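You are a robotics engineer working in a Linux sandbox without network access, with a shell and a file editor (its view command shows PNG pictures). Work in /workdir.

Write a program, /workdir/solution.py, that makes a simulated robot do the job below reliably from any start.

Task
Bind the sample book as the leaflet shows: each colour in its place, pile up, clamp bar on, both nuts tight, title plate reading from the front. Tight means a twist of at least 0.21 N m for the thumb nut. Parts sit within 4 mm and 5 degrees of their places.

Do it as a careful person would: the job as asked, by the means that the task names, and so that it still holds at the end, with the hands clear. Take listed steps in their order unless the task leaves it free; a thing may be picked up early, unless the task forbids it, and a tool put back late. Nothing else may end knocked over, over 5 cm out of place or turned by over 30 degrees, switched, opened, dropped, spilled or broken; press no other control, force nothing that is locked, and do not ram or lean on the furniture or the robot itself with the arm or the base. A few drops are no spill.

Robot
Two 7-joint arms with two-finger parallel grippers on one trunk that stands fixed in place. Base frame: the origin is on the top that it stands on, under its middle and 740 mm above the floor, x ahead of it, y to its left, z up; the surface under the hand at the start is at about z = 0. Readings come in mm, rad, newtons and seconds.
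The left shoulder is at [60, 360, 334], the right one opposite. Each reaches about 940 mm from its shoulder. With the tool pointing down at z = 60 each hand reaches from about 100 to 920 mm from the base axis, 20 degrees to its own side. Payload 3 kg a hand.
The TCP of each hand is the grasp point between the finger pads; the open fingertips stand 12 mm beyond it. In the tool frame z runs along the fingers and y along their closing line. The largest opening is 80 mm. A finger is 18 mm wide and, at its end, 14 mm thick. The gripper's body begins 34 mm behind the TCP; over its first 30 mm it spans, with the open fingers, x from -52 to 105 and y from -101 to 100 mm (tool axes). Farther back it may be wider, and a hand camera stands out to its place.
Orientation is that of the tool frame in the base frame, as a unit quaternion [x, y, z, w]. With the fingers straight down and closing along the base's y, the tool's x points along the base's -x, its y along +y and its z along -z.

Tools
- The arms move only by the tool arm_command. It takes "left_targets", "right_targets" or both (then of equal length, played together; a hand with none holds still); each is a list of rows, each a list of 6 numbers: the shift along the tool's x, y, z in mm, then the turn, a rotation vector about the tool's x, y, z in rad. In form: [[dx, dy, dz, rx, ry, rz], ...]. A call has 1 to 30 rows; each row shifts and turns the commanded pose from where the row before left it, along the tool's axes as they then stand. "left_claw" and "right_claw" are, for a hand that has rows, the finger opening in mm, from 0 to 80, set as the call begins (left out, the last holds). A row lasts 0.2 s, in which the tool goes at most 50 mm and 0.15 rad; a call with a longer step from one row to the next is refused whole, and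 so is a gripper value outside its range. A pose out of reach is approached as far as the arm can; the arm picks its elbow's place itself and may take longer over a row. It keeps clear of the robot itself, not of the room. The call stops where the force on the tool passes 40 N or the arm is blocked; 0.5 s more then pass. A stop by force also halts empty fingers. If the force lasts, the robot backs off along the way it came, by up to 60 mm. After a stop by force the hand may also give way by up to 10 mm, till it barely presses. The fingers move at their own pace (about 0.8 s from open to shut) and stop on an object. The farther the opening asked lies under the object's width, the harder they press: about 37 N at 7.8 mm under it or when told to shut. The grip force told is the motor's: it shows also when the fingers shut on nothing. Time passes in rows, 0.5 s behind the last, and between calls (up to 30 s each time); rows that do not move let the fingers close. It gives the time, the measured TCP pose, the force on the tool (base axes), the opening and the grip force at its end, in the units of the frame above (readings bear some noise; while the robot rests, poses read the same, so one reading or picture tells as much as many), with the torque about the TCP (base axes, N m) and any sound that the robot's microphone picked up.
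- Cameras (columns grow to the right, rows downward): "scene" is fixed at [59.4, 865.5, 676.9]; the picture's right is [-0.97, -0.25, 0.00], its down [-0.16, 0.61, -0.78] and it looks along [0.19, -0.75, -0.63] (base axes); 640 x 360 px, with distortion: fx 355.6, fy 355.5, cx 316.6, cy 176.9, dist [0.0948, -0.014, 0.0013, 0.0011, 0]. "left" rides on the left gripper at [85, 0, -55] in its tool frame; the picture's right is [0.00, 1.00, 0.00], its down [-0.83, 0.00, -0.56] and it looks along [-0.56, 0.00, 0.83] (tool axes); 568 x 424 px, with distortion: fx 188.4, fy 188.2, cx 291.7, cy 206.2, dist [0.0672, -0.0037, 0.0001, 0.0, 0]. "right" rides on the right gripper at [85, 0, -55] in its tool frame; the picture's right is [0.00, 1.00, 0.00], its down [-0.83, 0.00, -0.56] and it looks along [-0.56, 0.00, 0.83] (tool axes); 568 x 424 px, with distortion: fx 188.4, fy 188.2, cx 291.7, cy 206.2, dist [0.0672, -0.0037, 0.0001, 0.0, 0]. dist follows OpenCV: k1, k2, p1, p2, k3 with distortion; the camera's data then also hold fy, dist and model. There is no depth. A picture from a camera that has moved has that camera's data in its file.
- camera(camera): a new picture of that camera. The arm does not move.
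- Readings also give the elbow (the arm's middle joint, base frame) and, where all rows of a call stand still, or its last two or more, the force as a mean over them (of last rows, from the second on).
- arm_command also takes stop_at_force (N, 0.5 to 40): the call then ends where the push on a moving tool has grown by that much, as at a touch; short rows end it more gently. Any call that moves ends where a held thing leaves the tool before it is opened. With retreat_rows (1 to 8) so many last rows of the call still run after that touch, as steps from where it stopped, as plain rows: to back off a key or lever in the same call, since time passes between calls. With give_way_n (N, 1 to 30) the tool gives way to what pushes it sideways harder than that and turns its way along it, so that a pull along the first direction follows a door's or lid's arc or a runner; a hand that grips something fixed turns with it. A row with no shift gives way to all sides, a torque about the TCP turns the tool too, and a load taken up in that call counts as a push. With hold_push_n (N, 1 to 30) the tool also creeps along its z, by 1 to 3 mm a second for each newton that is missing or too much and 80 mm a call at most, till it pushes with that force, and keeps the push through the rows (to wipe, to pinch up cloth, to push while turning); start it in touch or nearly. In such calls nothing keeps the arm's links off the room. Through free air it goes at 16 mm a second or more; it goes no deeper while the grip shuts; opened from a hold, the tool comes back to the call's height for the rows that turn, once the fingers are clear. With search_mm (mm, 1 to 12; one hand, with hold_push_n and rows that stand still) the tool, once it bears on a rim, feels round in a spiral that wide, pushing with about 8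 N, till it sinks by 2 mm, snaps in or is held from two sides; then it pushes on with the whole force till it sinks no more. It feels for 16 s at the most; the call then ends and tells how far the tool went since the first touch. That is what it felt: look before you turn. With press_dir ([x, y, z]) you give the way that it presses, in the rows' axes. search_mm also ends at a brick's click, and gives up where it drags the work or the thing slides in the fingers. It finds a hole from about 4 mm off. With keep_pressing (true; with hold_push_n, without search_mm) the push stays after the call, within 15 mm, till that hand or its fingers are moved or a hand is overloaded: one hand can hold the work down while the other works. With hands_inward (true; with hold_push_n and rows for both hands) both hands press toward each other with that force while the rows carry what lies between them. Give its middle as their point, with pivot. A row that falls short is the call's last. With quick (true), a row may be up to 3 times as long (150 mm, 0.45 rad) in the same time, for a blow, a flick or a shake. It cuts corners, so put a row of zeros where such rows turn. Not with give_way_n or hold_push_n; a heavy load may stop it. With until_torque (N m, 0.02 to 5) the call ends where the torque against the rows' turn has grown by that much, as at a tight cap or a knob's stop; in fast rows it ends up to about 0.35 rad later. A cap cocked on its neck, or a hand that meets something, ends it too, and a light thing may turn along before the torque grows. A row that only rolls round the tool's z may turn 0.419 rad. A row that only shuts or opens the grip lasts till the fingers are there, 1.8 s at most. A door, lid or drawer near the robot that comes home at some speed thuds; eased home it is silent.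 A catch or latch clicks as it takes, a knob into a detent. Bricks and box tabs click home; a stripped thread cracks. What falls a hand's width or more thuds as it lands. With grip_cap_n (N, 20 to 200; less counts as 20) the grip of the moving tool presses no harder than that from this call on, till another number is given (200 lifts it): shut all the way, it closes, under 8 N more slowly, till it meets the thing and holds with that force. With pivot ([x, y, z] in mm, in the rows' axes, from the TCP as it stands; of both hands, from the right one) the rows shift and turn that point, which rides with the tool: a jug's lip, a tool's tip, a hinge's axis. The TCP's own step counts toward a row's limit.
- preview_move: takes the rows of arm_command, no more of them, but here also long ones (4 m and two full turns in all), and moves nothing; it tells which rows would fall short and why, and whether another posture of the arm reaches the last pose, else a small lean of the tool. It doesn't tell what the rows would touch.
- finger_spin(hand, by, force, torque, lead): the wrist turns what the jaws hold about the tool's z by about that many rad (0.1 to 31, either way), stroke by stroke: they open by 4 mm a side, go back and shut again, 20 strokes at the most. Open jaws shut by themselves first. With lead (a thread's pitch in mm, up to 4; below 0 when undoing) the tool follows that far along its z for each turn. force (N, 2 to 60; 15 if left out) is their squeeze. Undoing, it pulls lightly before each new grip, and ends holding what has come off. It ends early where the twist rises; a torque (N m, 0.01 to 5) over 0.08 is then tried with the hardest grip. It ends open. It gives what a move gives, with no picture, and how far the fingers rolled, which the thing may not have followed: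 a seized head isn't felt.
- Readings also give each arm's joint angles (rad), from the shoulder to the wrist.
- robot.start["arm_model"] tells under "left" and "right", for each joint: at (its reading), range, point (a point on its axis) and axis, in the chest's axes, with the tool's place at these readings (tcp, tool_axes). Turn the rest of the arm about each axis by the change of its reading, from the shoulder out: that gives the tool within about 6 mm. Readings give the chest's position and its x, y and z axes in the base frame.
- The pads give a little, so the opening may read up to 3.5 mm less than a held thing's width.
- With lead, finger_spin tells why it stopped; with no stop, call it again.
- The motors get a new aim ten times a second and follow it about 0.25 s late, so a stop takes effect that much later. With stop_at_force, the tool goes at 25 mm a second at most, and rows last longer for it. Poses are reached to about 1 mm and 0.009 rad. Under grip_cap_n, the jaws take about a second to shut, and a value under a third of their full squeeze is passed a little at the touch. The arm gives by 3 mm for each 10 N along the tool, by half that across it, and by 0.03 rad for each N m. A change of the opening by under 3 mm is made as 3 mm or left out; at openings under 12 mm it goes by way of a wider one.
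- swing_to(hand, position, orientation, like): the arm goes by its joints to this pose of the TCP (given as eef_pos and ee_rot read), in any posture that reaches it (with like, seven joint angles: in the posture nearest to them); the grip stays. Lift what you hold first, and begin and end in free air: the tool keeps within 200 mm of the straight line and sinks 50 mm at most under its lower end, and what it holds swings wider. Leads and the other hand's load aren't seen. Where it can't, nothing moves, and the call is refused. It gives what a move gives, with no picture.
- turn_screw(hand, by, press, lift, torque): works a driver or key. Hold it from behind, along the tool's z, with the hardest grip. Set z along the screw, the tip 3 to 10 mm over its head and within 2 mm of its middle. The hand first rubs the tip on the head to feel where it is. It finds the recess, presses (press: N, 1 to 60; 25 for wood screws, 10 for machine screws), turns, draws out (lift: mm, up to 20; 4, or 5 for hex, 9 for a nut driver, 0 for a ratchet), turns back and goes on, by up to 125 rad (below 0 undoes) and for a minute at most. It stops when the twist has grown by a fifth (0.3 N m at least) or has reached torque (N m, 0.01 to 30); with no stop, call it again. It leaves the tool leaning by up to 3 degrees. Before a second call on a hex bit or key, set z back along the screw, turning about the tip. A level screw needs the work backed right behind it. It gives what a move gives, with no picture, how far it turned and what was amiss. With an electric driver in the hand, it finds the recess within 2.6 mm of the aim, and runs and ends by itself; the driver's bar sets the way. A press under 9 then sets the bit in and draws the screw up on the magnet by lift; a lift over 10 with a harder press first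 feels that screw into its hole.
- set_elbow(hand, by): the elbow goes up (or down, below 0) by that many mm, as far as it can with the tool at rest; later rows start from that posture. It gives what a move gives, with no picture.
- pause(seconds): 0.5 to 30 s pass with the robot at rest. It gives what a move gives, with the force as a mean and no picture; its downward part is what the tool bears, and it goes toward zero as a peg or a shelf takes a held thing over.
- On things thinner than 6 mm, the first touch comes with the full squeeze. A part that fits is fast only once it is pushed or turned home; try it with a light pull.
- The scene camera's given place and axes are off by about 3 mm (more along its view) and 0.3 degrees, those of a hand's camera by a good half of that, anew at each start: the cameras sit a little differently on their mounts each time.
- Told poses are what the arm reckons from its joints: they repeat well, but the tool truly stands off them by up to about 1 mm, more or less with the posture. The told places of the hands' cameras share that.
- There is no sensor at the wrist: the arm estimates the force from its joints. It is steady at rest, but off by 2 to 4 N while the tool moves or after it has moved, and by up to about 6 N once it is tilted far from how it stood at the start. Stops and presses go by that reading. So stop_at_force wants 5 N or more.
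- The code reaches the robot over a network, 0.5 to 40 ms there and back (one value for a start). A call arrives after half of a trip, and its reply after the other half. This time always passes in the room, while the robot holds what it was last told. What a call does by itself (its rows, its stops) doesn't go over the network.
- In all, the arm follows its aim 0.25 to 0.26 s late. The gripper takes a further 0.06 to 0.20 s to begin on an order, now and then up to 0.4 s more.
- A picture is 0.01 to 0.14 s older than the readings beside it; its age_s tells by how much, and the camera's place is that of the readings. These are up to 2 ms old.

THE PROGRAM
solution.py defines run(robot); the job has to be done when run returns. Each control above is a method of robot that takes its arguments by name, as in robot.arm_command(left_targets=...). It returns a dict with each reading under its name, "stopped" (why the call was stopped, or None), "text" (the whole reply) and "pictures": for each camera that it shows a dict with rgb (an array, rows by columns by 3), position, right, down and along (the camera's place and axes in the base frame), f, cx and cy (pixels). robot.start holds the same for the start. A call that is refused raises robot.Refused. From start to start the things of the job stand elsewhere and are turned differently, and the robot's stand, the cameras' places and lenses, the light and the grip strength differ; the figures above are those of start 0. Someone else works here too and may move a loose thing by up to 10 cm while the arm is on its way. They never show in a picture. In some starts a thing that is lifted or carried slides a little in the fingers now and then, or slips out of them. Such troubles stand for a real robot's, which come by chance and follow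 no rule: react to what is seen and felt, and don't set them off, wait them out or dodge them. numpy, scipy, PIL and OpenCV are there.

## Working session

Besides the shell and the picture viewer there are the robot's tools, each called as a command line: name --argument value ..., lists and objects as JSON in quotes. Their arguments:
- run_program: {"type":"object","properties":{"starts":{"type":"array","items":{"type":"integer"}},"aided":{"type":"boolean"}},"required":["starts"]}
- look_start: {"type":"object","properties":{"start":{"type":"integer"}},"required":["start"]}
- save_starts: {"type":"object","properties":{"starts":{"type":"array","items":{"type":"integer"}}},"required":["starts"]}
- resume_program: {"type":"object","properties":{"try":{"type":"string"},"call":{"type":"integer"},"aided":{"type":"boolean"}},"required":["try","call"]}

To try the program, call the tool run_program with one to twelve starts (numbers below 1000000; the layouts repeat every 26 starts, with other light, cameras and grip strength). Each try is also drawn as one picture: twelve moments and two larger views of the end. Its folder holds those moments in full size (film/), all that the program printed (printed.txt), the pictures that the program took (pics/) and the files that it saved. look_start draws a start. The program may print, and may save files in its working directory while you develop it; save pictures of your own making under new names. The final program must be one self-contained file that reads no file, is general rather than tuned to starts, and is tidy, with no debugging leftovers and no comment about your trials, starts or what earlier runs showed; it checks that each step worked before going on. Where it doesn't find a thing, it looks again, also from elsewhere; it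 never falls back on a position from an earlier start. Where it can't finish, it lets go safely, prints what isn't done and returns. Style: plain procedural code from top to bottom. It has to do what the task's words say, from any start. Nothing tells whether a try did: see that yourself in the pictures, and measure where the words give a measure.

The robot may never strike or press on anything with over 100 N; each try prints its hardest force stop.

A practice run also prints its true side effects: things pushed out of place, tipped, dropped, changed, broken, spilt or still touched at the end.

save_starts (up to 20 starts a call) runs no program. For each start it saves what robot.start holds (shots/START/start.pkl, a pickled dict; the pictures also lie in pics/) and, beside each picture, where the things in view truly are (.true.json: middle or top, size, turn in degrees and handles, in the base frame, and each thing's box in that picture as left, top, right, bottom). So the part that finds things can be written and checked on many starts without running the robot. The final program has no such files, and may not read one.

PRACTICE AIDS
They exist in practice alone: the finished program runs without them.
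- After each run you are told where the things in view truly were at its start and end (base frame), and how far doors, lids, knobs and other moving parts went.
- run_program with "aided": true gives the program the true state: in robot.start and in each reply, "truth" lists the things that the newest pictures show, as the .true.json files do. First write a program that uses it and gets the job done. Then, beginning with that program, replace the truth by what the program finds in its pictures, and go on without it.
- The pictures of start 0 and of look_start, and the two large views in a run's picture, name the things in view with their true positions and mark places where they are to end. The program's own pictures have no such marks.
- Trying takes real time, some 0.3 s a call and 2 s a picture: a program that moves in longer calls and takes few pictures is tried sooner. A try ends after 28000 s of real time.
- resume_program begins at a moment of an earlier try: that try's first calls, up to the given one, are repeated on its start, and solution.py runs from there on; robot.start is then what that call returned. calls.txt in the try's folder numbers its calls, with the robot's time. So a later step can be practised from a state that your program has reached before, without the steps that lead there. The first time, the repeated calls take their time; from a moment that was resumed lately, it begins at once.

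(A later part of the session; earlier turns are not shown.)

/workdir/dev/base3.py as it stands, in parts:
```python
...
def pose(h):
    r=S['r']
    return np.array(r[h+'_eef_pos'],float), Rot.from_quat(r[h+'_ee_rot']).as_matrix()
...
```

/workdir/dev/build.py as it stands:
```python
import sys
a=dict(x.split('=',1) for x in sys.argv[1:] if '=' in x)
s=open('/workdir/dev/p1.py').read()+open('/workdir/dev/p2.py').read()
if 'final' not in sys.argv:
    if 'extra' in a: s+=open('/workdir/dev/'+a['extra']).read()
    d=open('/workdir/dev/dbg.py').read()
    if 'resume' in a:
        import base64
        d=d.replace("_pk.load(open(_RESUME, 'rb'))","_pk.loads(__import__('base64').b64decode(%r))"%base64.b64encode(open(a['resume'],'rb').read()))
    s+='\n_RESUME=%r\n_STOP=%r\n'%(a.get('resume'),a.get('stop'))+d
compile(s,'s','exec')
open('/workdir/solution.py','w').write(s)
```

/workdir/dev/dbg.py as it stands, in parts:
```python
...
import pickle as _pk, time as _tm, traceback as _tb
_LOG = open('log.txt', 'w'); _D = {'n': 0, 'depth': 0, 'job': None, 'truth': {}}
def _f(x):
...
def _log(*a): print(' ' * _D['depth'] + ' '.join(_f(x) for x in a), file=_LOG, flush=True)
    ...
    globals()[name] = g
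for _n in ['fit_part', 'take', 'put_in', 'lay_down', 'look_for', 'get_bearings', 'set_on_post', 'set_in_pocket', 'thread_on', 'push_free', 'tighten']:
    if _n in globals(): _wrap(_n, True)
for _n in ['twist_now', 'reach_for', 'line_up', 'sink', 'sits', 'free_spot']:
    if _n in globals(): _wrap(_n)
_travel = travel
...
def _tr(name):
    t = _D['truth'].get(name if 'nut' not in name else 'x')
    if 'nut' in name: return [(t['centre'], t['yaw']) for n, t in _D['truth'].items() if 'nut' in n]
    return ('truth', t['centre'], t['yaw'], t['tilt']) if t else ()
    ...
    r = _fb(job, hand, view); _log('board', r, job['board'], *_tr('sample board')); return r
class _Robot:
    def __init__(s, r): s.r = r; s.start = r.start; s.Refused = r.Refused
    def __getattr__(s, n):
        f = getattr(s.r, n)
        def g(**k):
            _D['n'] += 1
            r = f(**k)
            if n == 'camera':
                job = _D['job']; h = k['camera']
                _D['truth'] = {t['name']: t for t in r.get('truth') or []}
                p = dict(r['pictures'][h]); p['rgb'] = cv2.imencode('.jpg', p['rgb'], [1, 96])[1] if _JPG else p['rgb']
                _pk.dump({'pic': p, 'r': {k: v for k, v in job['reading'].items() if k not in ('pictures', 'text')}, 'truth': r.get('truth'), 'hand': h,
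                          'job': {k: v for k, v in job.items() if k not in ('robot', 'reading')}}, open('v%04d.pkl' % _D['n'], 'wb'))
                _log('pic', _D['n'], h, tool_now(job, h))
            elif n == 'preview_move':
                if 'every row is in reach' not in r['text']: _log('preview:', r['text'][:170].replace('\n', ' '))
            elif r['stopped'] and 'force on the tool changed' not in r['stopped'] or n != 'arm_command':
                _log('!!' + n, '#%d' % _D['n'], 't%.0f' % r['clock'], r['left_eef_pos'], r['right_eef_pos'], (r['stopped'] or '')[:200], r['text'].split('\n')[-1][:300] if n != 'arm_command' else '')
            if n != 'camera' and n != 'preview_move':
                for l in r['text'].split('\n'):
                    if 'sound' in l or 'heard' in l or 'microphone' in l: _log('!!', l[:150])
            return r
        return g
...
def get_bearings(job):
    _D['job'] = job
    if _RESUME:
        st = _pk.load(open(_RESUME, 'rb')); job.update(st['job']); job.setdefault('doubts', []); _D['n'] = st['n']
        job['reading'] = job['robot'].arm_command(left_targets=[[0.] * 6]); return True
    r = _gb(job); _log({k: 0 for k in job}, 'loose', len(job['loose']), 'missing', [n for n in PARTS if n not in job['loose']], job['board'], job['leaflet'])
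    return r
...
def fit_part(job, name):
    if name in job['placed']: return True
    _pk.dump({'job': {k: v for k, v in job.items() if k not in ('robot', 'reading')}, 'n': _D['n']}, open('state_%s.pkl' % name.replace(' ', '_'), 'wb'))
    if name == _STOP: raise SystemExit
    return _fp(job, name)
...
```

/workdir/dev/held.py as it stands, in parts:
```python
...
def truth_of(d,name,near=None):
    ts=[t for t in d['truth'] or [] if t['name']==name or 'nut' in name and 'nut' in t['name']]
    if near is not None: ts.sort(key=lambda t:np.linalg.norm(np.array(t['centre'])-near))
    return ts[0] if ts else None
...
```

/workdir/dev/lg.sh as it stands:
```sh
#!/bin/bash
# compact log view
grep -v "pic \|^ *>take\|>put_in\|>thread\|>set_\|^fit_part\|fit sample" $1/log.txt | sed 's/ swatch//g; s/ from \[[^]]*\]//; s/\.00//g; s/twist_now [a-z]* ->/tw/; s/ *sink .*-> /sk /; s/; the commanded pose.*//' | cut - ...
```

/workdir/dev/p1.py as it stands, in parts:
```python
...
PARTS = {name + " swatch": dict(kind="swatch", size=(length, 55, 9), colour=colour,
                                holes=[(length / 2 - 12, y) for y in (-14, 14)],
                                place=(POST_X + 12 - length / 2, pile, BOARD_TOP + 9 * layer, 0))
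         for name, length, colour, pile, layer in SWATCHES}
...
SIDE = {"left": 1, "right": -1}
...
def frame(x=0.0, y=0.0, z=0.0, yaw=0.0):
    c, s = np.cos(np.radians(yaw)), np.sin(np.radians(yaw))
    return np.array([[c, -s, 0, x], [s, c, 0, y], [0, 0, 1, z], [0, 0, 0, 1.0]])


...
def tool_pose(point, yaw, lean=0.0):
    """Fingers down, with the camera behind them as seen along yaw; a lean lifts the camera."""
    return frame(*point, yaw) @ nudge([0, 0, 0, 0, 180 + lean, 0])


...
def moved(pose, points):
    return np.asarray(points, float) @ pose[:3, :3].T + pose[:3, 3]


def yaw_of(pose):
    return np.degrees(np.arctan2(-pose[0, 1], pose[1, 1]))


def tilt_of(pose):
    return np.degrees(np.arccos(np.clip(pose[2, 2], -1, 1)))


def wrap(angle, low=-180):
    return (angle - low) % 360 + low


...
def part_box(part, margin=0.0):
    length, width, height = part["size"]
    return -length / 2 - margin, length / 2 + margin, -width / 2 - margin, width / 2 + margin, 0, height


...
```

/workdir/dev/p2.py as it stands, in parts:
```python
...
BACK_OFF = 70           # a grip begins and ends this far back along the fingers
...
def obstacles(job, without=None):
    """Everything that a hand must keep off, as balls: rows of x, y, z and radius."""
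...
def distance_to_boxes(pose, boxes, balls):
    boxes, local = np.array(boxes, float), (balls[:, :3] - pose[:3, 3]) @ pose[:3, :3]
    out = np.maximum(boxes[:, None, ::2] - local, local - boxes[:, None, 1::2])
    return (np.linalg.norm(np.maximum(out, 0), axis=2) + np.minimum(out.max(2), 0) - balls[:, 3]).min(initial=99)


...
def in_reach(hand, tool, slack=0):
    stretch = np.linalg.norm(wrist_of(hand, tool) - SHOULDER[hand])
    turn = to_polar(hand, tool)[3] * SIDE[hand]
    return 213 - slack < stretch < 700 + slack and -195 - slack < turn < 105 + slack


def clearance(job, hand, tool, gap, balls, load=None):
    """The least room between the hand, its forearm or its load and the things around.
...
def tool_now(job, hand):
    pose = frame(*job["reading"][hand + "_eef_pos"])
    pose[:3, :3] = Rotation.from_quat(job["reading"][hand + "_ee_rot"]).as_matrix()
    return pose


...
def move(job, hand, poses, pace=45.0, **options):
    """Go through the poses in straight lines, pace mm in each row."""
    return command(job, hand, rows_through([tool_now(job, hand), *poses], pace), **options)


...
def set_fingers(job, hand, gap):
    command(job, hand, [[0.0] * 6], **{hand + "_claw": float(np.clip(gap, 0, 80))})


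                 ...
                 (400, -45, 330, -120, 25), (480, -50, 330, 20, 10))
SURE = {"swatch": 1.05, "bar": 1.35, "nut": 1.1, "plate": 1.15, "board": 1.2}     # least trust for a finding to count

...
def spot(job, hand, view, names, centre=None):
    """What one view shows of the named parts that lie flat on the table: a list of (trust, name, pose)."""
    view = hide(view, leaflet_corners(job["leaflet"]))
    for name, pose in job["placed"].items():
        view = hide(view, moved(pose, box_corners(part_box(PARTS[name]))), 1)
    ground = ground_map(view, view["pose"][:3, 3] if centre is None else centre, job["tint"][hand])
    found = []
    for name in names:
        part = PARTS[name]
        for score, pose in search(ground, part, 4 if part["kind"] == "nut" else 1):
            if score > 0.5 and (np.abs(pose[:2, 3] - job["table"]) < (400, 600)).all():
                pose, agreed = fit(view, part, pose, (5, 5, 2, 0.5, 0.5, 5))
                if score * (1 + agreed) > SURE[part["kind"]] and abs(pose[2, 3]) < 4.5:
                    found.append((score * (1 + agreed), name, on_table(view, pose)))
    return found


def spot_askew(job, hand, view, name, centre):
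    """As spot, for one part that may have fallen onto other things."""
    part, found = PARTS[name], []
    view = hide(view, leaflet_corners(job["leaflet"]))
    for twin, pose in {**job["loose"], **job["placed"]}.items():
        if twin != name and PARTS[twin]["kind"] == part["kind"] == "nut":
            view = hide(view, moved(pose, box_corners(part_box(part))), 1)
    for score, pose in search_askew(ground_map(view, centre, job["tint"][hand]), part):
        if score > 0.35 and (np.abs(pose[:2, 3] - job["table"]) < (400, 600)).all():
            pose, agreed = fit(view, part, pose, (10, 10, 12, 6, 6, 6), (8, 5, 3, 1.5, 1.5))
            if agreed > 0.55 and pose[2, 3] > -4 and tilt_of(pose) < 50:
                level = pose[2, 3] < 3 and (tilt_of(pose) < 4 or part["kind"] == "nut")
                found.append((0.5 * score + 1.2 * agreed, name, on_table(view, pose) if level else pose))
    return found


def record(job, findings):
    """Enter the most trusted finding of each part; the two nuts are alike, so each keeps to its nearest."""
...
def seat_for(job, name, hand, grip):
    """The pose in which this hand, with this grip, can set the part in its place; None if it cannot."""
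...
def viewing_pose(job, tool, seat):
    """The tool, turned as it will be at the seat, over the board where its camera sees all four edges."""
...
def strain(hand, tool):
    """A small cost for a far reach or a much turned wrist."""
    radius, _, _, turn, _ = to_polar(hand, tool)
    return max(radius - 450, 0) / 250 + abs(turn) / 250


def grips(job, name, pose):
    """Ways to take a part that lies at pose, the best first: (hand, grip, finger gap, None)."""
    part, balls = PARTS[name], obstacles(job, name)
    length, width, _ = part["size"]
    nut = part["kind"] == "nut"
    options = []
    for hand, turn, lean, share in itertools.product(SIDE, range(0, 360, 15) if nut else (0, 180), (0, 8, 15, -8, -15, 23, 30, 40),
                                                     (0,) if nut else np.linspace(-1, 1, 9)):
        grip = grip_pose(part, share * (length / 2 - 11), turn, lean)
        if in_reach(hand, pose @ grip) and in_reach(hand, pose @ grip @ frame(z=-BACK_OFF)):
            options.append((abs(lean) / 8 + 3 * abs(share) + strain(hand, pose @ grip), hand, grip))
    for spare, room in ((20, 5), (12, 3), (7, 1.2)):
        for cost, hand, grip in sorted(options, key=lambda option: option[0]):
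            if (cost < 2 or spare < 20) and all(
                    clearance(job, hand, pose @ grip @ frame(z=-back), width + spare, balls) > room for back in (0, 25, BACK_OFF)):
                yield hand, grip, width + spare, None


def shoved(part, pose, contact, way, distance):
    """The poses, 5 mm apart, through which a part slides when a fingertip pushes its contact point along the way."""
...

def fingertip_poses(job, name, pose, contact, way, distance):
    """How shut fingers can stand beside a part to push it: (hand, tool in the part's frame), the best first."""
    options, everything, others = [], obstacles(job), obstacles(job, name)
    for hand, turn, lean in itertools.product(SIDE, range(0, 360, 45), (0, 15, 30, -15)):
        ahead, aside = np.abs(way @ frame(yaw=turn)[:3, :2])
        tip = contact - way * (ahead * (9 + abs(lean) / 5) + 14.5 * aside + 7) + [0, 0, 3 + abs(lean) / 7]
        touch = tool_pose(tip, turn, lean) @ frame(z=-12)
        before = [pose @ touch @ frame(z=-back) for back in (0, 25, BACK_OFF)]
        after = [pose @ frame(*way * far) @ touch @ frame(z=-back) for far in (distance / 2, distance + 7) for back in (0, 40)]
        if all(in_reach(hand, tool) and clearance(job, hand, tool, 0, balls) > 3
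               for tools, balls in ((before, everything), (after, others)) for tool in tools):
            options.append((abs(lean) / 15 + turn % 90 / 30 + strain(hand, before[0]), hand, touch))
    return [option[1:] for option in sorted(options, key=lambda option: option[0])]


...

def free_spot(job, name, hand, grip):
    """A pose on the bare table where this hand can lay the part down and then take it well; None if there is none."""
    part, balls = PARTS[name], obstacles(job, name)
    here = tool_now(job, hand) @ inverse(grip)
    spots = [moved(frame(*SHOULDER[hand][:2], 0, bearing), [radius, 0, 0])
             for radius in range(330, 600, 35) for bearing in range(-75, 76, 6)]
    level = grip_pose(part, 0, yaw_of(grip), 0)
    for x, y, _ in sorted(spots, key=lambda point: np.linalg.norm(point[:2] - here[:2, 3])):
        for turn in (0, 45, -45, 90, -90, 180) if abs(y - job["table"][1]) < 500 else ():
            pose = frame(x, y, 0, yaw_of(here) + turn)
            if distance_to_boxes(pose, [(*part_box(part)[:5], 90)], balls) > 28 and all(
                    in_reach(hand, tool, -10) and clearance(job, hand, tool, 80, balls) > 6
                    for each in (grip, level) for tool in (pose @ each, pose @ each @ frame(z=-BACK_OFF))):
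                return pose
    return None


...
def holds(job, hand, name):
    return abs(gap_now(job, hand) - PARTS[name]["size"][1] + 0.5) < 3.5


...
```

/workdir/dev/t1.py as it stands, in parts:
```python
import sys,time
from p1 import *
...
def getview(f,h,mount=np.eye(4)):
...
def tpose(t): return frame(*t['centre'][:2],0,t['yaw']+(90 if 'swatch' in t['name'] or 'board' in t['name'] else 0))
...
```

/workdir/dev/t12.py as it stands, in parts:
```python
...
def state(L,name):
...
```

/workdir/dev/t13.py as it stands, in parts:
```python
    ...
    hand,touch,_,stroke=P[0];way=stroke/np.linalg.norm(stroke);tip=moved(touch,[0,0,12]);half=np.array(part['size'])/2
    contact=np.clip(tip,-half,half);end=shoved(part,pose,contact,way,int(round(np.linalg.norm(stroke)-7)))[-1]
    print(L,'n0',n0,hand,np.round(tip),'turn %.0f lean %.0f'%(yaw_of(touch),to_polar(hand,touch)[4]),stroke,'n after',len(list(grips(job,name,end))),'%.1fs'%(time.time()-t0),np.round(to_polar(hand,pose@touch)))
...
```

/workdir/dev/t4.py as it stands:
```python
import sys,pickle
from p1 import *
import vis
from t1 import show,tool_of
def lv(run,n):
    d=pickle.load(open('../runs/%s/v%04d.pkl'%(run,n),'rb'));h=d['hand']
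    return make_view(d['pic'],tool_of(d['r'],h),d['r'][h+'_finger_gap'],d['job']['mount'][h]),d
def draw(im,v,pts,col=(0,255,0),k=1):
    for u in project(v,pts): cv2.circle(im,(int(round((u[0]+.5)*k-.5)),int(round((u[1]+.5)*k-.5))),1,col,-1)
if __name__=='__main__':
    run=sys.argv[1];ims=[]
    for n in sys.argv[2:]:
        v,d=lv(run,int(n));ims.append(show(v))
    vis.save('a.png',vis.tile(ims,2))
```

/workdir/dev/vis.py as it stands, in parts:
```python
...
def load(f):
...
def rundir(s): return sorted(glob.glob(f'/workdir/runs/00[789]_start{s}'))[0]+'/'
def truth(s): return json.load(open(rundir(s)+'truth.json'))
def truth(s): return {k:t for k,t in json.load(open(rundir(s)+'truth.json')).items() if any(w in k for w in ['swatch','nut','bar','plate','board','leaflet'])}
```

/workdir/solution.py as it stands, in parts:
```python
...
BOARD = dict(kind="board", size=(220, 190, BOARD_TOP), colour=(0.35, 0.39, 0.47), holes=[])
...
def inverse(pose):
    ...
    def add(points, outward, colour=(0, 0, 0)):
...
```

View /workdir/dev/a.png

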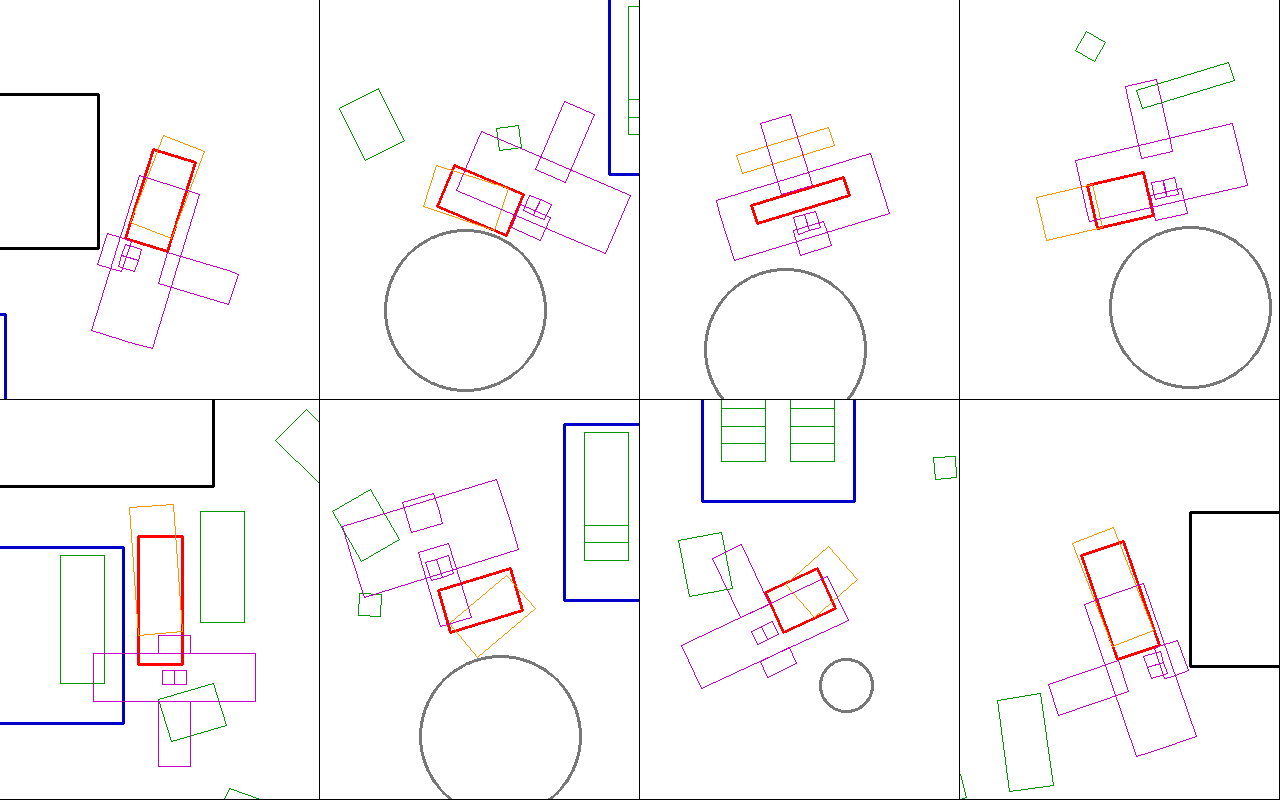

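```bash
cd /workdir; dev/lg.sh runs/026_start53 100 | grep -A4 ">tighten" | cut -c1-260; cd dev; cat > t14.py <<'E'
from t12 import *
for L,name in [(5,'beige swatch'),(9,'purple swatch'),(25,'red swatch')]:
    job=state(L,name);pose=job['loose'][name];part=PARTS[name];half=np.array(part['size'])/2
    print(L,np.round(pose[:2,3]),round(yaw_of(pose)),job['table'])
    for (axis, sign, share) in itertools.product((0, 1), (1, -1), (0, 1, -1)):
        way = np.eye(3)[axis] * sign;contact = np.eye(3)[1 - axis] * share * (half[1 - axis] - 10) - way * half[axis]
        o=[]
        for distance in (20,40,65,100):
            o.append('%d/%d'%(len(list(itertools.islice(grips(job,name,shoved(part,pose,contact,way,distance)[-1]),30))),len(fingertip_poses(job,name,pose,contact,way,distance))))
        print('  ',contact[:2],way[:2],*o)
E
export OMP_NUM_THREADS=1; python3 t14.py
```

```text
 >tighten right first nut [426.9 28.4 71.5 y0.1 t0.3] #582
0.14 -0.13 -0.10 -0.10 -0.15   !!arm_command #610 t819 (247.60,713.50,338.30) (429.20,26.60,84.60) stopped in row 16 (right hand)
-0.06 -0.16 -0.08 -0.15 -0.03 -0.10 -0.05 -0.09 0.06 -0.05 0.02 -0.04 -0.14 -0.18   !!arm_command #668 t913 (247.60,713.50,338.30) (427.50,28.50,84.10) stopped in row 10 (right hand)
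-0.09 0.10 -0.07 -0.12 -0.05 0.01 -0.06 -0.14   !!arm_command #682 t932 (247.60,713.50,338.30) (427.20,27.80,84.80) stopped in row 14 (right hand)
0.06 0.07 -0.06 -0.13 -0.13 0.11 0.09 -0.09 0.01 -0.02   !!arm_command #707 t972 (247.60,713.50,338.20) (427.30,28.20,85.40) stopped in row 9 (right hand):
--
 >tighten left second nut [426.7 141.5 71.8 y-0.2 t0.2] #736
-0.06   !!arm_command #741 t1023 (427.70,140.80,85.70) (246.10,-712.70,341.20) stopped in row 8 (left hand
0.04 -0.04 0.03 0.02 -0.06 -0.16 -0.05 -0.06 0.12 -0.07 0.05 -0.12   !!arm_command #781 t1088 (427,140,84.70) (246.10,-712.70,341.20) stopped in row 13 (left hand): th
0.08 0.02 0.01 0 0.06 0.02 -0.02 -0.01 -0.10 -0.03 -0.03 -0.04 0.01 0.02 -0.03 -0.11 -0.02   !!arm_command #853 t1212 (426,140.40,83.40) (246.10,-712.70,341.20) stopped in row 16 (left hand):
0.13 0.33 0.38  tighten -> True
5 [ 592. -254.] -17 [340.  35.]
   [-58.   0.] [1. 0.] 0/8 0/5 0/2 0/2
   [-58.   17.5] [1. 0.] 0/3 1/1 2/1 5/1
   [-58.  -17.5] [1. 0.] 0/11 0/7 0/6 0/4
   [58.  0.] [-1. -0.] 2/0 26/0 30/0 30/0
   [58.  17.5] [-1. -0.] 4/0 30/0 30/0 30/0
   [ 58.  -17.5] [-1. -0.] 0/1 0/1 2/0 16/1
   [  0.  -27.5] [0. 1.] 0/8 0/4 0/1 0/0
   [ 48.  -27.5] [0. 1.] 2/6 6/2 20/0 6/0
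   [-48.  -27.5] [0. 1.] 0/9 0/7 0/2 3/0
   [ 0.  27.5] [-0. -1.] 0/0 30/0 30/0 30/0
   [48.  27.5] [-0. -1.] 0/0 30/0 30/0 30/0
   [-48.   27.5] [-0. -1.] 0/0 16/0 30/0 30/0
9 [198. 341.] 67 [340.  85.]
   [-47.   0.] [1. 0.] 0/0 4/0 14/0 14/0
   [-47.   17.5] [1. 0.] 2/0 10/0 26/0 30/0
   [-47.  -17.5] [1. 0.] 0/1 0/1 0/1 0/1
   [47.  0.] [-1. -0.] 0/1 0/1 0/0 0/0
   [47.  17.5] [-1. -0.] 0/0 0/0 5/0 30/0
   [ 47.  -17.5] [-1. -0.] 0/2 0/1 0/1 0/1
   [  0.  -27.5] [0. 1.] 0/1 0/0 0/0 0/0
   [ 37.  -27.5] [0. 1.] 0/4 0/1 0/0 0/0
   [-37.  -27.5] [0. 1.] 0/2 0/0 0/0 0/0
   [ 0.  27.5] [-0. -1.] 0/0 1/0 21/0 30/0
   [37.  27.5] [-0. -1.] 0/0 0/0 16/0 30/0
   [-37.   27.5] [-0. -1.] 0/0 0/0 0/0 30/0
25 [618. 482.] 19 [340. 185.]
   [-69.   0.] [1. 0.] 0/5 0/5 0/3 0/3
   [-69.   17.5] [1. 0.] 0/8 0/7 0/6 0/4
   [-69.  -17.5] [1. 0.] 0/2 0/1 1/1 1/1
   [69.  0.] [-1. -0.] 0/0 1/0 20/0 30/0
   [69.  17.5] [-1. -0.] 0/0 0/0 0/0 5/0
   [ 69.  -17.5] [-1. -0.] 0/0 4/0 30/0 30/0
   [  0.  -27.5] [0. 1.] 11/0 30/0 30/0 30/0
   [ 59.  -27.5] [0. 1.] 6/0 30/0 30/0 30/0
   [-59.  -27.5] [0. 1.] 0/0 30/0 30/0 30/0
   [ 0.  27.5] [-0. -1.] 0/8 0/4 0/1 0/0
   [59.  27.5] [-0. -1.] 0/2 0/1 0/0 0/0
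   [-59.   27.5] [-0. -1.] 0/10 0/7 0/2 0/0
```

```bash
cd /workdir/dev; python3 - <<'E'
s=open('p2.py').read()
a=s.index('def fingertip_poses('); b=s.index('def free_spot(')
s=s[:a]+'''def fingertip_poses(job, name, pose, contact, inward):
    """How shut fingers can stand beside a point of a part's side: (hand, tool in the part's frame), the best first."""
    options, balls = [], obstacles(job)
    for hand, turn, lean in itertools.product(SIDE, range(0, 360, 30), (0, 15, 30, 40, -12, -22)):
        ahead, aside = np.abs(inward @ frame(yaw=turn)[:3, :2])
        tip = contact - inward * (ahead * (9 + abs(lean) / 5) + 14.5 * aside + 6) + [0, 0, 3 + abs(lean) / 7]
        touch = tool_pose(tip, turn, lean) @ frame(z=-12)
        if all(in_reach(hand, tool) and clearance(job, hand, tool, 0, balls) > 3
               for tool in (pose @ touch @ frame(z=-back) for back in (0, 25, BACK_OFF))):
            options.append((abs(lean) / 15 + (turn % 90 > 0) + strain(hand, pose @ touch), hand, touch))
    return [option[1:] for option in sorted(options, key=lambda option: option[0])]


def shoves(job, name, pose):
    """Ways to push a part out of a tight spot, the most helpful first: (hand, tool in the part's frame, 0, stroke)."""
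    part, balls = PARTS[name], obstacles(job, name)
    slim = np.column_stack([balls[:, :3], balls[:, 3].clip(0, 85)])
    tall = slim[slim[:, 2] > 30]
    half, box = np.array(part["size"]) / 2, [(*part_box(part)[:4], 3, 40)]
    room, options = min(distance_to_boxes(pose, box, slim) - 1, 3), []
    for axis, sign, share in itertools.product((0, 1), (1, -1), (0, 1, -1)):
        inward = np.eye(3)[axis] * sign
        contact = np.eye(3)[1 - axis] * share * (half[1 - axis] - 12) - inward * half[axis]
        stances = [] if share and half[1 - axis] < 20 else fingertip_poses(job, name, pose, contact, inward)
        for slant, distance in itertools.product((0, 28, -28), (25, 50, 80)):
            stroke = moved(frame(yaw=slant), inward) * (distance + 6)
            path = shoved(part, pose, contact, stroke / (distance + 6), distance)
            able = [(hand, touch, 0, stroke) for hand, touch in stances if all(
                in_reach(hand, tool) and clearance(job, hand, tool, 0, balls) > 3 for tool in
                (pose @ frame(*stroke * far) @ touch @ frame(z=-back) for far in (1, 0.5) for back in (0, BACK_OFF)))]
            if (able and all(distance_to_boxes(each, box, slim) > room for each in path)
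                    and (np.abs(path[-1][:2, 3] - job["table"]) < (340, 540)).all()):
                freedom = sum(gap - part["size"][1] > 8 for _, _, gap, _ in itertools.islice(grips(job, name, path[-1]), 20))
                space = (np.linalg.norm(tall[:, :2] - path[-1][:2, 3], axis=1) - tall[:, 3]).min()
                options.append((distance / 20 + abs(slant) / 14 - freedom - min(space, 150) / 6, able[:3]))
    for _, able in sorted(options, key=lambda option: option[0]):
        yield from able


'''+s[b:]
open('p2.py','w').write(s)
s=open('t13.py').read()
s=s.replace("np.linalg.norm(stroke)-7","np.linalg.norm(stroke)-6")
open('t13.py','w').write(s)
E
export OMP_NUM_THREADS=1; python3 t13.py
```

```text
5 n0 0 right [-78.  16.   5.] turn 90 lean -12 [ 75.93349299 -40.3745544    0.        ] n after 109 10.6s [482.  17.  16.  56. -12.]
9 n0 0 right [-68.   0.   6.] turn 90 lean -22 [56.  0.  0.] n after 6 4.1s [648.  80.  17.  77. -22.]
15 n0 0 left [  0. -29.   5.] turn -90 lean -12 [ 0. 56.  0.] n after 179 4.9s [764. -78.  16. -85. -12.]
16 n0 0 left [-56.  16.   6.] turn 90 lean -22 [ 75.93349299 -40.3745544    0.        ] n after 253 7.6s [703. -79.  17. -88. -22.]
17 n0 0 right [-100.   16.    3.] turn 90 lean -0 [ 27.37137538 -14.55361845   0.        ] n after 68 16.9s [390.  55.  15.  35.  -0.]
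21 n0 0 right [ 35. -52.   6.] turn -120 lean -22 [ 0. 86.  0.] n after 52 5.9s [708.  79.  17.  88. -22.]
22 n0 0 right [  0. -45.   5.] turn -90 lean -12 [ 0. 56.  0.] n after 261 15.2s [399.  89.  16. 116. -12.]
25 n0 0 left [  0. -47.   6.] turn -90 lean -22 [ 0. 86.  0.] n after 205 7.9s [578.   8.  17. -79. -22.]
```

View /workdir/dev/a.png

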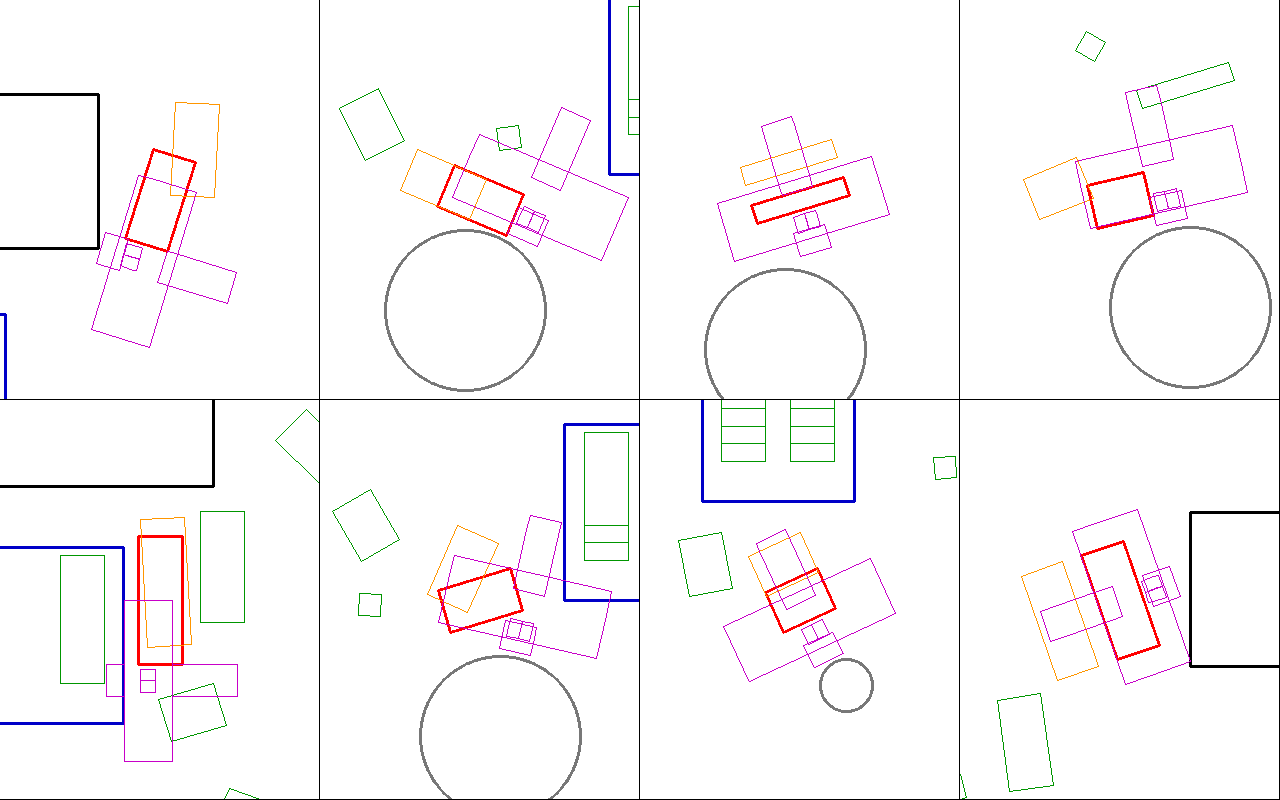

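```bash
cd /workdir/dev; sed -i 's/(0, 8, 15, -8, -15, 23, 30, 40),/(0, 8, 15, -8, -15, -22, 23, 30, 40),/' p2.py; cat > t3.py <<'E'
from t1 import *
import pickle
exec(open('p2.py').read())
NAME={'first nut':'thumb nutTrue','second nut':'thumb nutFalse'}
def one(s):
    D=vis.rundir(s);T=vis.truth(s);t0=time.time();out=[]
    M,tint,B,F=pickle.load(open(f'cache/{s}.pkl','rb'))
    V=[(h,getview(D+f's_{h}{i}.pkl',h,M[h])) for i in range(5) for h in SIDE]
    job=dict(board=B,table=B[:2,3],leaflet=frame(T['leaflet']['centre'][0]-94,T['leaflet']['centre'][1]),tint=tint,loose={},placed={})
    F=[f for h,v in V for f in spot(job,h,v,list(PARTS))];record(job,F);rows=[]
    def err(k,P):
        ts=list(NAME.values()) if 'nut' in k else [k]
        e=[np.linalg.norm((tpose(T[t])-P)[:2,3]) for t in ts];t=ts[int(np.argmin(e))]
        a=0 if 'nut' in k else abs(wrap(yaw_of(P)-yaw_of(tpose(T[t]))))
        return min(e),a if 'swatch' in k else min(a,180-a),t
    for tr,k,P in F: rows.append((s,k,tr,*err(k,P)))
    bad=['%s:%s'%(k,'missing' if k not in job['loose'] else np.round(err(k,job['loose'][k])[:2])) for k in PARTS if k not in job['loose'] or max(err(k,job['loose'][k])[:2])>5]
    if len({err(k,job['loose'][k])[2] for k in NAME if k in job['loose']})<2: bad.append('one nut')
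    return rows,'%d %s %.0fs'%(s,' '.join(bad),time.time()-t0)
if __name__=='__main__':
    import multiprocessing as mp
    R=mp.Pool(2).map(one,range(26,52));print(*[r[1] for r in R],sep='; ');rows=[x for r in R for x in r[0]]
    for k in PARTS:
        g={}
        for r in rows:
            if r[1]==k and max(r[3:5])<10: g[r[0],r[5]]=max(g.get((r[0],r[5]),0),r[2])
        f=sorted([r for r in rows if r[1]==k and max(r[3:5])>=10],key=lambda r:-r[2])
        print('%-14s med %.2f worst'%(k,np.median(list(g.values()))),np.round(sorted(g.values())[:3],2),'false',len(f),['%d:%.2f e%d a%d'%(r[0],*r[2:5]) for r in f[:3]])
E
cat > t15.py <<'E'
from held import *
import time
for run,n,name in [('026_start54',282,'beige swatch'),('026_start54',285,'beige swatch'),('026_start54',288,'beige swatch'),('026_start54',723,'second nut'),('026_start54',726,'second nut'),('026_start54',729,'second nut'),('026_start54',285,'black swatch'),('026_start54',285,'orange swatch'),('025_start0',1175,'title plate'),('025_start0',1175,'clamp bar'),('025_start0',1175,'black swatch')]:
    v,d=lv(run,n);job=d['job'];t=truth_of(d,name,v['tool'][:3,3]);job['placed'].pop(name,None);t0=time.time()
    c=v['tool'][:2,3]
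    F=sorted(spot_askew(job,d['hand'],v,name,c),key=lambda f:-f[0]);G=spot(job,d['hand'],v,[name],c)
    print(n,name,t and (t['centre'],t['yaw']),len(F),[('%.2f'%f[0],np.round(f[2][:3,3],1).tolist(),round(yaw_of(f[2])),round(tilt_of(f[2]))) for f in F[:1]+G[:1]],'%.1fs'%(time.time()-t0))
E
export OMP_NUM_THREADS=1; python3 t15.py; time python3 t3.py
```

```text
282 beige swatch ([364.0, 231.0, 34.0], -87.0) 20 [('1.46', [364.5, 231.8, 28.9], 4, 2)] 1.1s
285 beige swatch ([364.0, 231.0, 34.0], -87.0) 20 [('1.36', [363.7, 234.9, 27.1], 1, 6)] 1.6s
288 beige swatch ([364.0, 231.0, 34.0], -87.0) 20 [('1.53', [363.9, 231.7, 29.8], 3, 2)] 1.1s
723 second nut ([198.0, 551.0, 8.0], -95.0) 0 [('1.85', [198.7, 552.0, 0.0], 0, 0)] 0.7s
726 second nut ([198.0, 551.0, 8.0], -95.0) 17 [('1.24', [197.4, 557.9, 10.8], 14, 35), ('1.49', [198.0, 551.3, 0.0], 0, 0)] 0.9s
729 second nut ([198.0, 551.0, 8.0], -95.0) 6 [('1.70', [198.0, 550.1, 0.0], -12, 0), ('2.00', [197.7, 550.7, 0.0], 0, 0)] 1.0s
285 black swatch ([113.0, 161.0, 5.0], -65.0) 0 [] 1.6s
285 orange swatch ([381.0, 141.0, 34.0], -90.0) 20 [('1.46', [380.8, 140.9, 29.2], 0, 0)] 1.1s
1175 title plate ([258.0, -6.0, 20.0], -91.0) 20 [('1.66', [257.6, -5.5, 12.4], -91, 3), ('1.25', [257.1, -7.7, 0.0], -91, 0)] 0.8s
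1175 clamp bar ([432.0, -16.0, 61.0], -91.0) 0 [] 1.8s
1175 black swatch ([408.0, 27.0, 51.0], -90.0) 0 [] 1.6s
26  19s; 27  18s; 28  17s; 29  17s; 30  19s; 31  18s; 32  18s; 33  17s; 34  18s; 35  19s; 36  20s; 37  19s; 38  18s; 39  19s; 40  20s; 41  20s; 42  19s; 43  18s; 44  18s; 45  17s; 46  19s; 47  18s; 48  18s; 49  18s; 50  17s; 51  17s
brown swatch   med 1.77 worst [1.51 1.53 1.55] false 0 []
grey swatch    med 1.76 worst [1.28 1.56 1.6 ] false 1 ['49:1.05 e11 a10']
blue swatch    med 1.78 worst [1.49 1.65 1.7 ] false 0 []
red swatch     med 1.79 worst [1.56 1.59 1.59] false 0 []
orange swatch  med 1.70 worst [1.53 1.54 1.56] false 0 []
beige swatch   med 1.70 worst [1.52 1.54 1.58] false 0 []
purple swatch  med 1.77 worst [1.42 1.65 1.66] false 0 []
green swatch   med 1.82 worst [1.59 1.64 1.73] false 0 []
yellow swatch  med 1.78 worst [1.66 1.67 1.69] false 0 []
black swatch   med 1.77 worst [1.45 1.66 1.68] false 0 []
clamp bar      med 1.99 worst [1.88 1.97 1.98] false 0 []
first nut      med 1.96 worst [1.68 1.75 1.78] false 7 ['33:1.31 e365 a0', '42:1.16 e182 a0', '39:1.16 e109 a0']
second nut     med 1.96 worst [1.68 1.75 1.78] false 7 ['33:1.31 e365 a0', '42:1.16 e182 a0', '39:1.16 e109 a0']
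title plate    med 1.62 worst [1.29 1.32 1.33] false 0 []
real	4m16.137s
user	7m50.623s
sys	0m5.516s
```

```bash
cd /workdir/dev; python3 - <<'E'
s=open('p2.py').read()
def rep(a,b):
    global s
    assert s.count(a)==1,a
    s=s.replace(a,b)
rep('"nut": 1.1,','"nut": 1.35,')
rep('''                if score * (1 + agreed) > SURE[part["kind"]] and abs(pose[2, 3]) < 4.5:
''','''                beside_board = (np.abs(moved(inverse(job["board"]), pose[:3, 3])) * 2 > BOARD["size"])[:2].any()
                if score * (1 + agreed) > SURE[part["kind"]] and abs(pose[2, 3]) < 4.5 and beside_board:
''')
rep('''            if agreed > 0.55 and pose[2, 3] > -4 and tilt_of(pose) < 50:
                level = pose[2, 3] < 3 and (tilt_of(pose) < 4 or part["kind"] == "nut")
''','''            if agreed > 0.55 and pose[2, 3] > -4 and tilt_of(pose) < 50:
                if part["kind"] == "nut":
                    pose = frame(*moved(pose, [0, 0, 10]) - [0, 0, 10])
                level = pose[2, 3] < 3 and tilt_of(pose) < 4
''')
open('p2.py','w').write(s)
s=open('dbg.py').read()
rep("'push_free', 'tighten']","'tighten', 'tighten_again']")
rep("'free_spot']","'free_spot']")
rep("class _Robot:",'''_see = see
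def see(job, hand, name, centre):
    r = _see(job, hand, name, centre); _log('see', name, r, job['loose'].get(name) if r else '', *_tr(name)); return r
_rng = np.random.default_rng(); _dropped = set()
_lu = line_up
def line_up(job, hand, name, grip):
    if _DROP and name not in _dropped and list(PARTS).index(name) > _D.get('hard', -1) and holds(job, hand, name):
        _dropped.add(name); seat = seat_for(job, name, hand, grip)
        if seat is not None and _rng.random() < _DROP:
            goal = viewing_pose(job, seat @ grip, seat)
            if _travel(job, hand, goal, (PARTS[name], inverse(grip)), without=name):
                a = _rng.uniform(0, 6.283); u = np.array([np.cos(a), np.sin(a), 0])
                p = moved(job['board'], [_rng.uniform(-130, 95), _rng.uniform(-115, 115), 0]) - (goal @ inverse(grip))[:3, 3]; p[2] = 0
                if move(job, hand, [frame(*p - 25 * u) @ goal], 30):
                    move(job, hand, [frame(*p + 10 * u) @ goal], 18, **{hand + '_claw': 80.0})
                    set_fingers(job, hand, 80); _log('INJECTED DROP', name, tool_now(job, hand) @ inverse(grip)); return None
    return _lu(job, hand, name, grip)
class _Robot:''')
rep("    return r\n_fp = fit_part","""    if r and _DROP: _D['hard'] = max([i for i, n in enumerate(PARTS) if n in job['loose'] and next(grips(job, n, job['loose'][n]), None) is None], default=-1)
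    return r
_fp = fit_part""")
rep("if name in job['placed']: return True","if name in job['placed']: return 'left'")
rep("job.setdefault('doubts', []); ","")
rep("'truth': r.get('truth'),","'truth': [t for t in r.get('truth') or [] if any(w in t['name'] for w in ('swatch', 'nut', 'bar', 'plate', 'board', 'leaflet'))],")
rep("    if 'nut' in name: return [(t['centre'], t['yaw']) for n, t in _D['truth'].items() if 'nut' in n]","    if 'nut' in name: return [(t['centre'], t['yaw'], t['tilt']) for t in _D['all'] if 'nut' in t['name']]")
rep("                p = dict(r['pictures'][h]);","                _D['all'] = r.get('truth') or []\n                p = dict(r['pictures'][h]);")
rep("_D = {'n': 0,","_D = {'all': [], 'n': 0,")
rep("_log('!!' + n, '#%d' % _D['n'], 't%.0f' % r['clock'], r['left_eef_pos'], r['right_eef_pos'], (r['stopped'] or '')[:200],","_log('!!', '#%d' % _D['n'], 't%.0f' % r['clock'], r['left_eef_pos' if 'left_targets' in k else 'right_eef_pos'], (r['stopped'] or '').split(';')[0][11:200],")
rep("            elif n == 'preview_move':","""            elif n == 'arm_command' and 'stop_at_force' in k and r['stopped'] and k['stop_at_force'] in (7, 12) and r['left_eef_pos' if 'left_targets' in k else 'right_eef_pos'][2] < 24:
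                _log('touch', r['left_eef_pos' if 'left_targets' in k else 'right_eef_pos'])
            elif n == 'preview_move':""")
open('dbg.py','w').write(s)
s=open('build.py').read()
rep("""s+='\\n_RESUME=%r\\n_STOP=%r\\n'%(a.get('resume'),a.get('stop'))+d""","""s+='\\n_RESUME=%r\\n_STOP=%r\\n_DROP=%r\\n'%(a.get('resume'),a.get('stop'),float(a.get('drop',0)))+d""")
open('build.py','w').write(s)
E
cd ..; python3 dev/build.py drop=0.45; python3 -m pyflakes solution.py 2>/dev/null | head; grep -n "def line_up" -B3 -A3 dev/dbg.py | head -20; python3 -c "import solution"; rm -f log.txt
```

```text
50-    r = _see(job, hand, name, centre); _log('see', name, r, job['loose'].get(name) if r else '', *_tr(name)); return r
51-_rng = np.random.default_rng(); _dropped = set()
52-_lu = line_up
53:def line_up(job, hand, name, grip):
54-    if _DROP and name not in _dropped and list(PARTS).index(name) > _D.get('hard', -1) and holds(job, hand, name):
55-        _dropped.add(name); seat = seat_for(job, name, hand, grip)
56-        if seat is not None and _rng.random() < _DROP:
```

```bash
cd /workdir; ls; ls dev; wc -l dev/p1.py dev/p2.py solution.py; tail -5 solution.py
```

```text
dev
pics
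runs
shots
solution.py
start0
a.png
b.png
base0.py
base1.py
base2.py
base3.py
build.py
c32.npy
cache
cal.py
cols.pkl
cols.py
dbg.py
feas.py
held.py
l0.png
lg.sh
look1.py
m0.png
m1.png
m2.png
meas.py
meas2.py
p1.py
p1_026.bak
p2.py
p2_026.bak
plan.py
reach.py
t1.py
t10.py
t11.py
t12.py
t13.py
t14.py
t15.py
t2.py
t3.py
t4.py
t5.py
t6.py
t7.py
t8.py
t9.py
tab.py
text.py
text2.py
vis.py
x1.py
x2.py
   497 dev/p1.py
   817 dev/p2.py
  1430 solution.py
  2744 total
def run(robot):
    try: _run(_Robot(robot))
    except SystemExit: pass
    except Exception: _log(_tb.format_exc()); print(_tb.format_exc()[-400:])
    _log('cpu', _tm.process_time())
```

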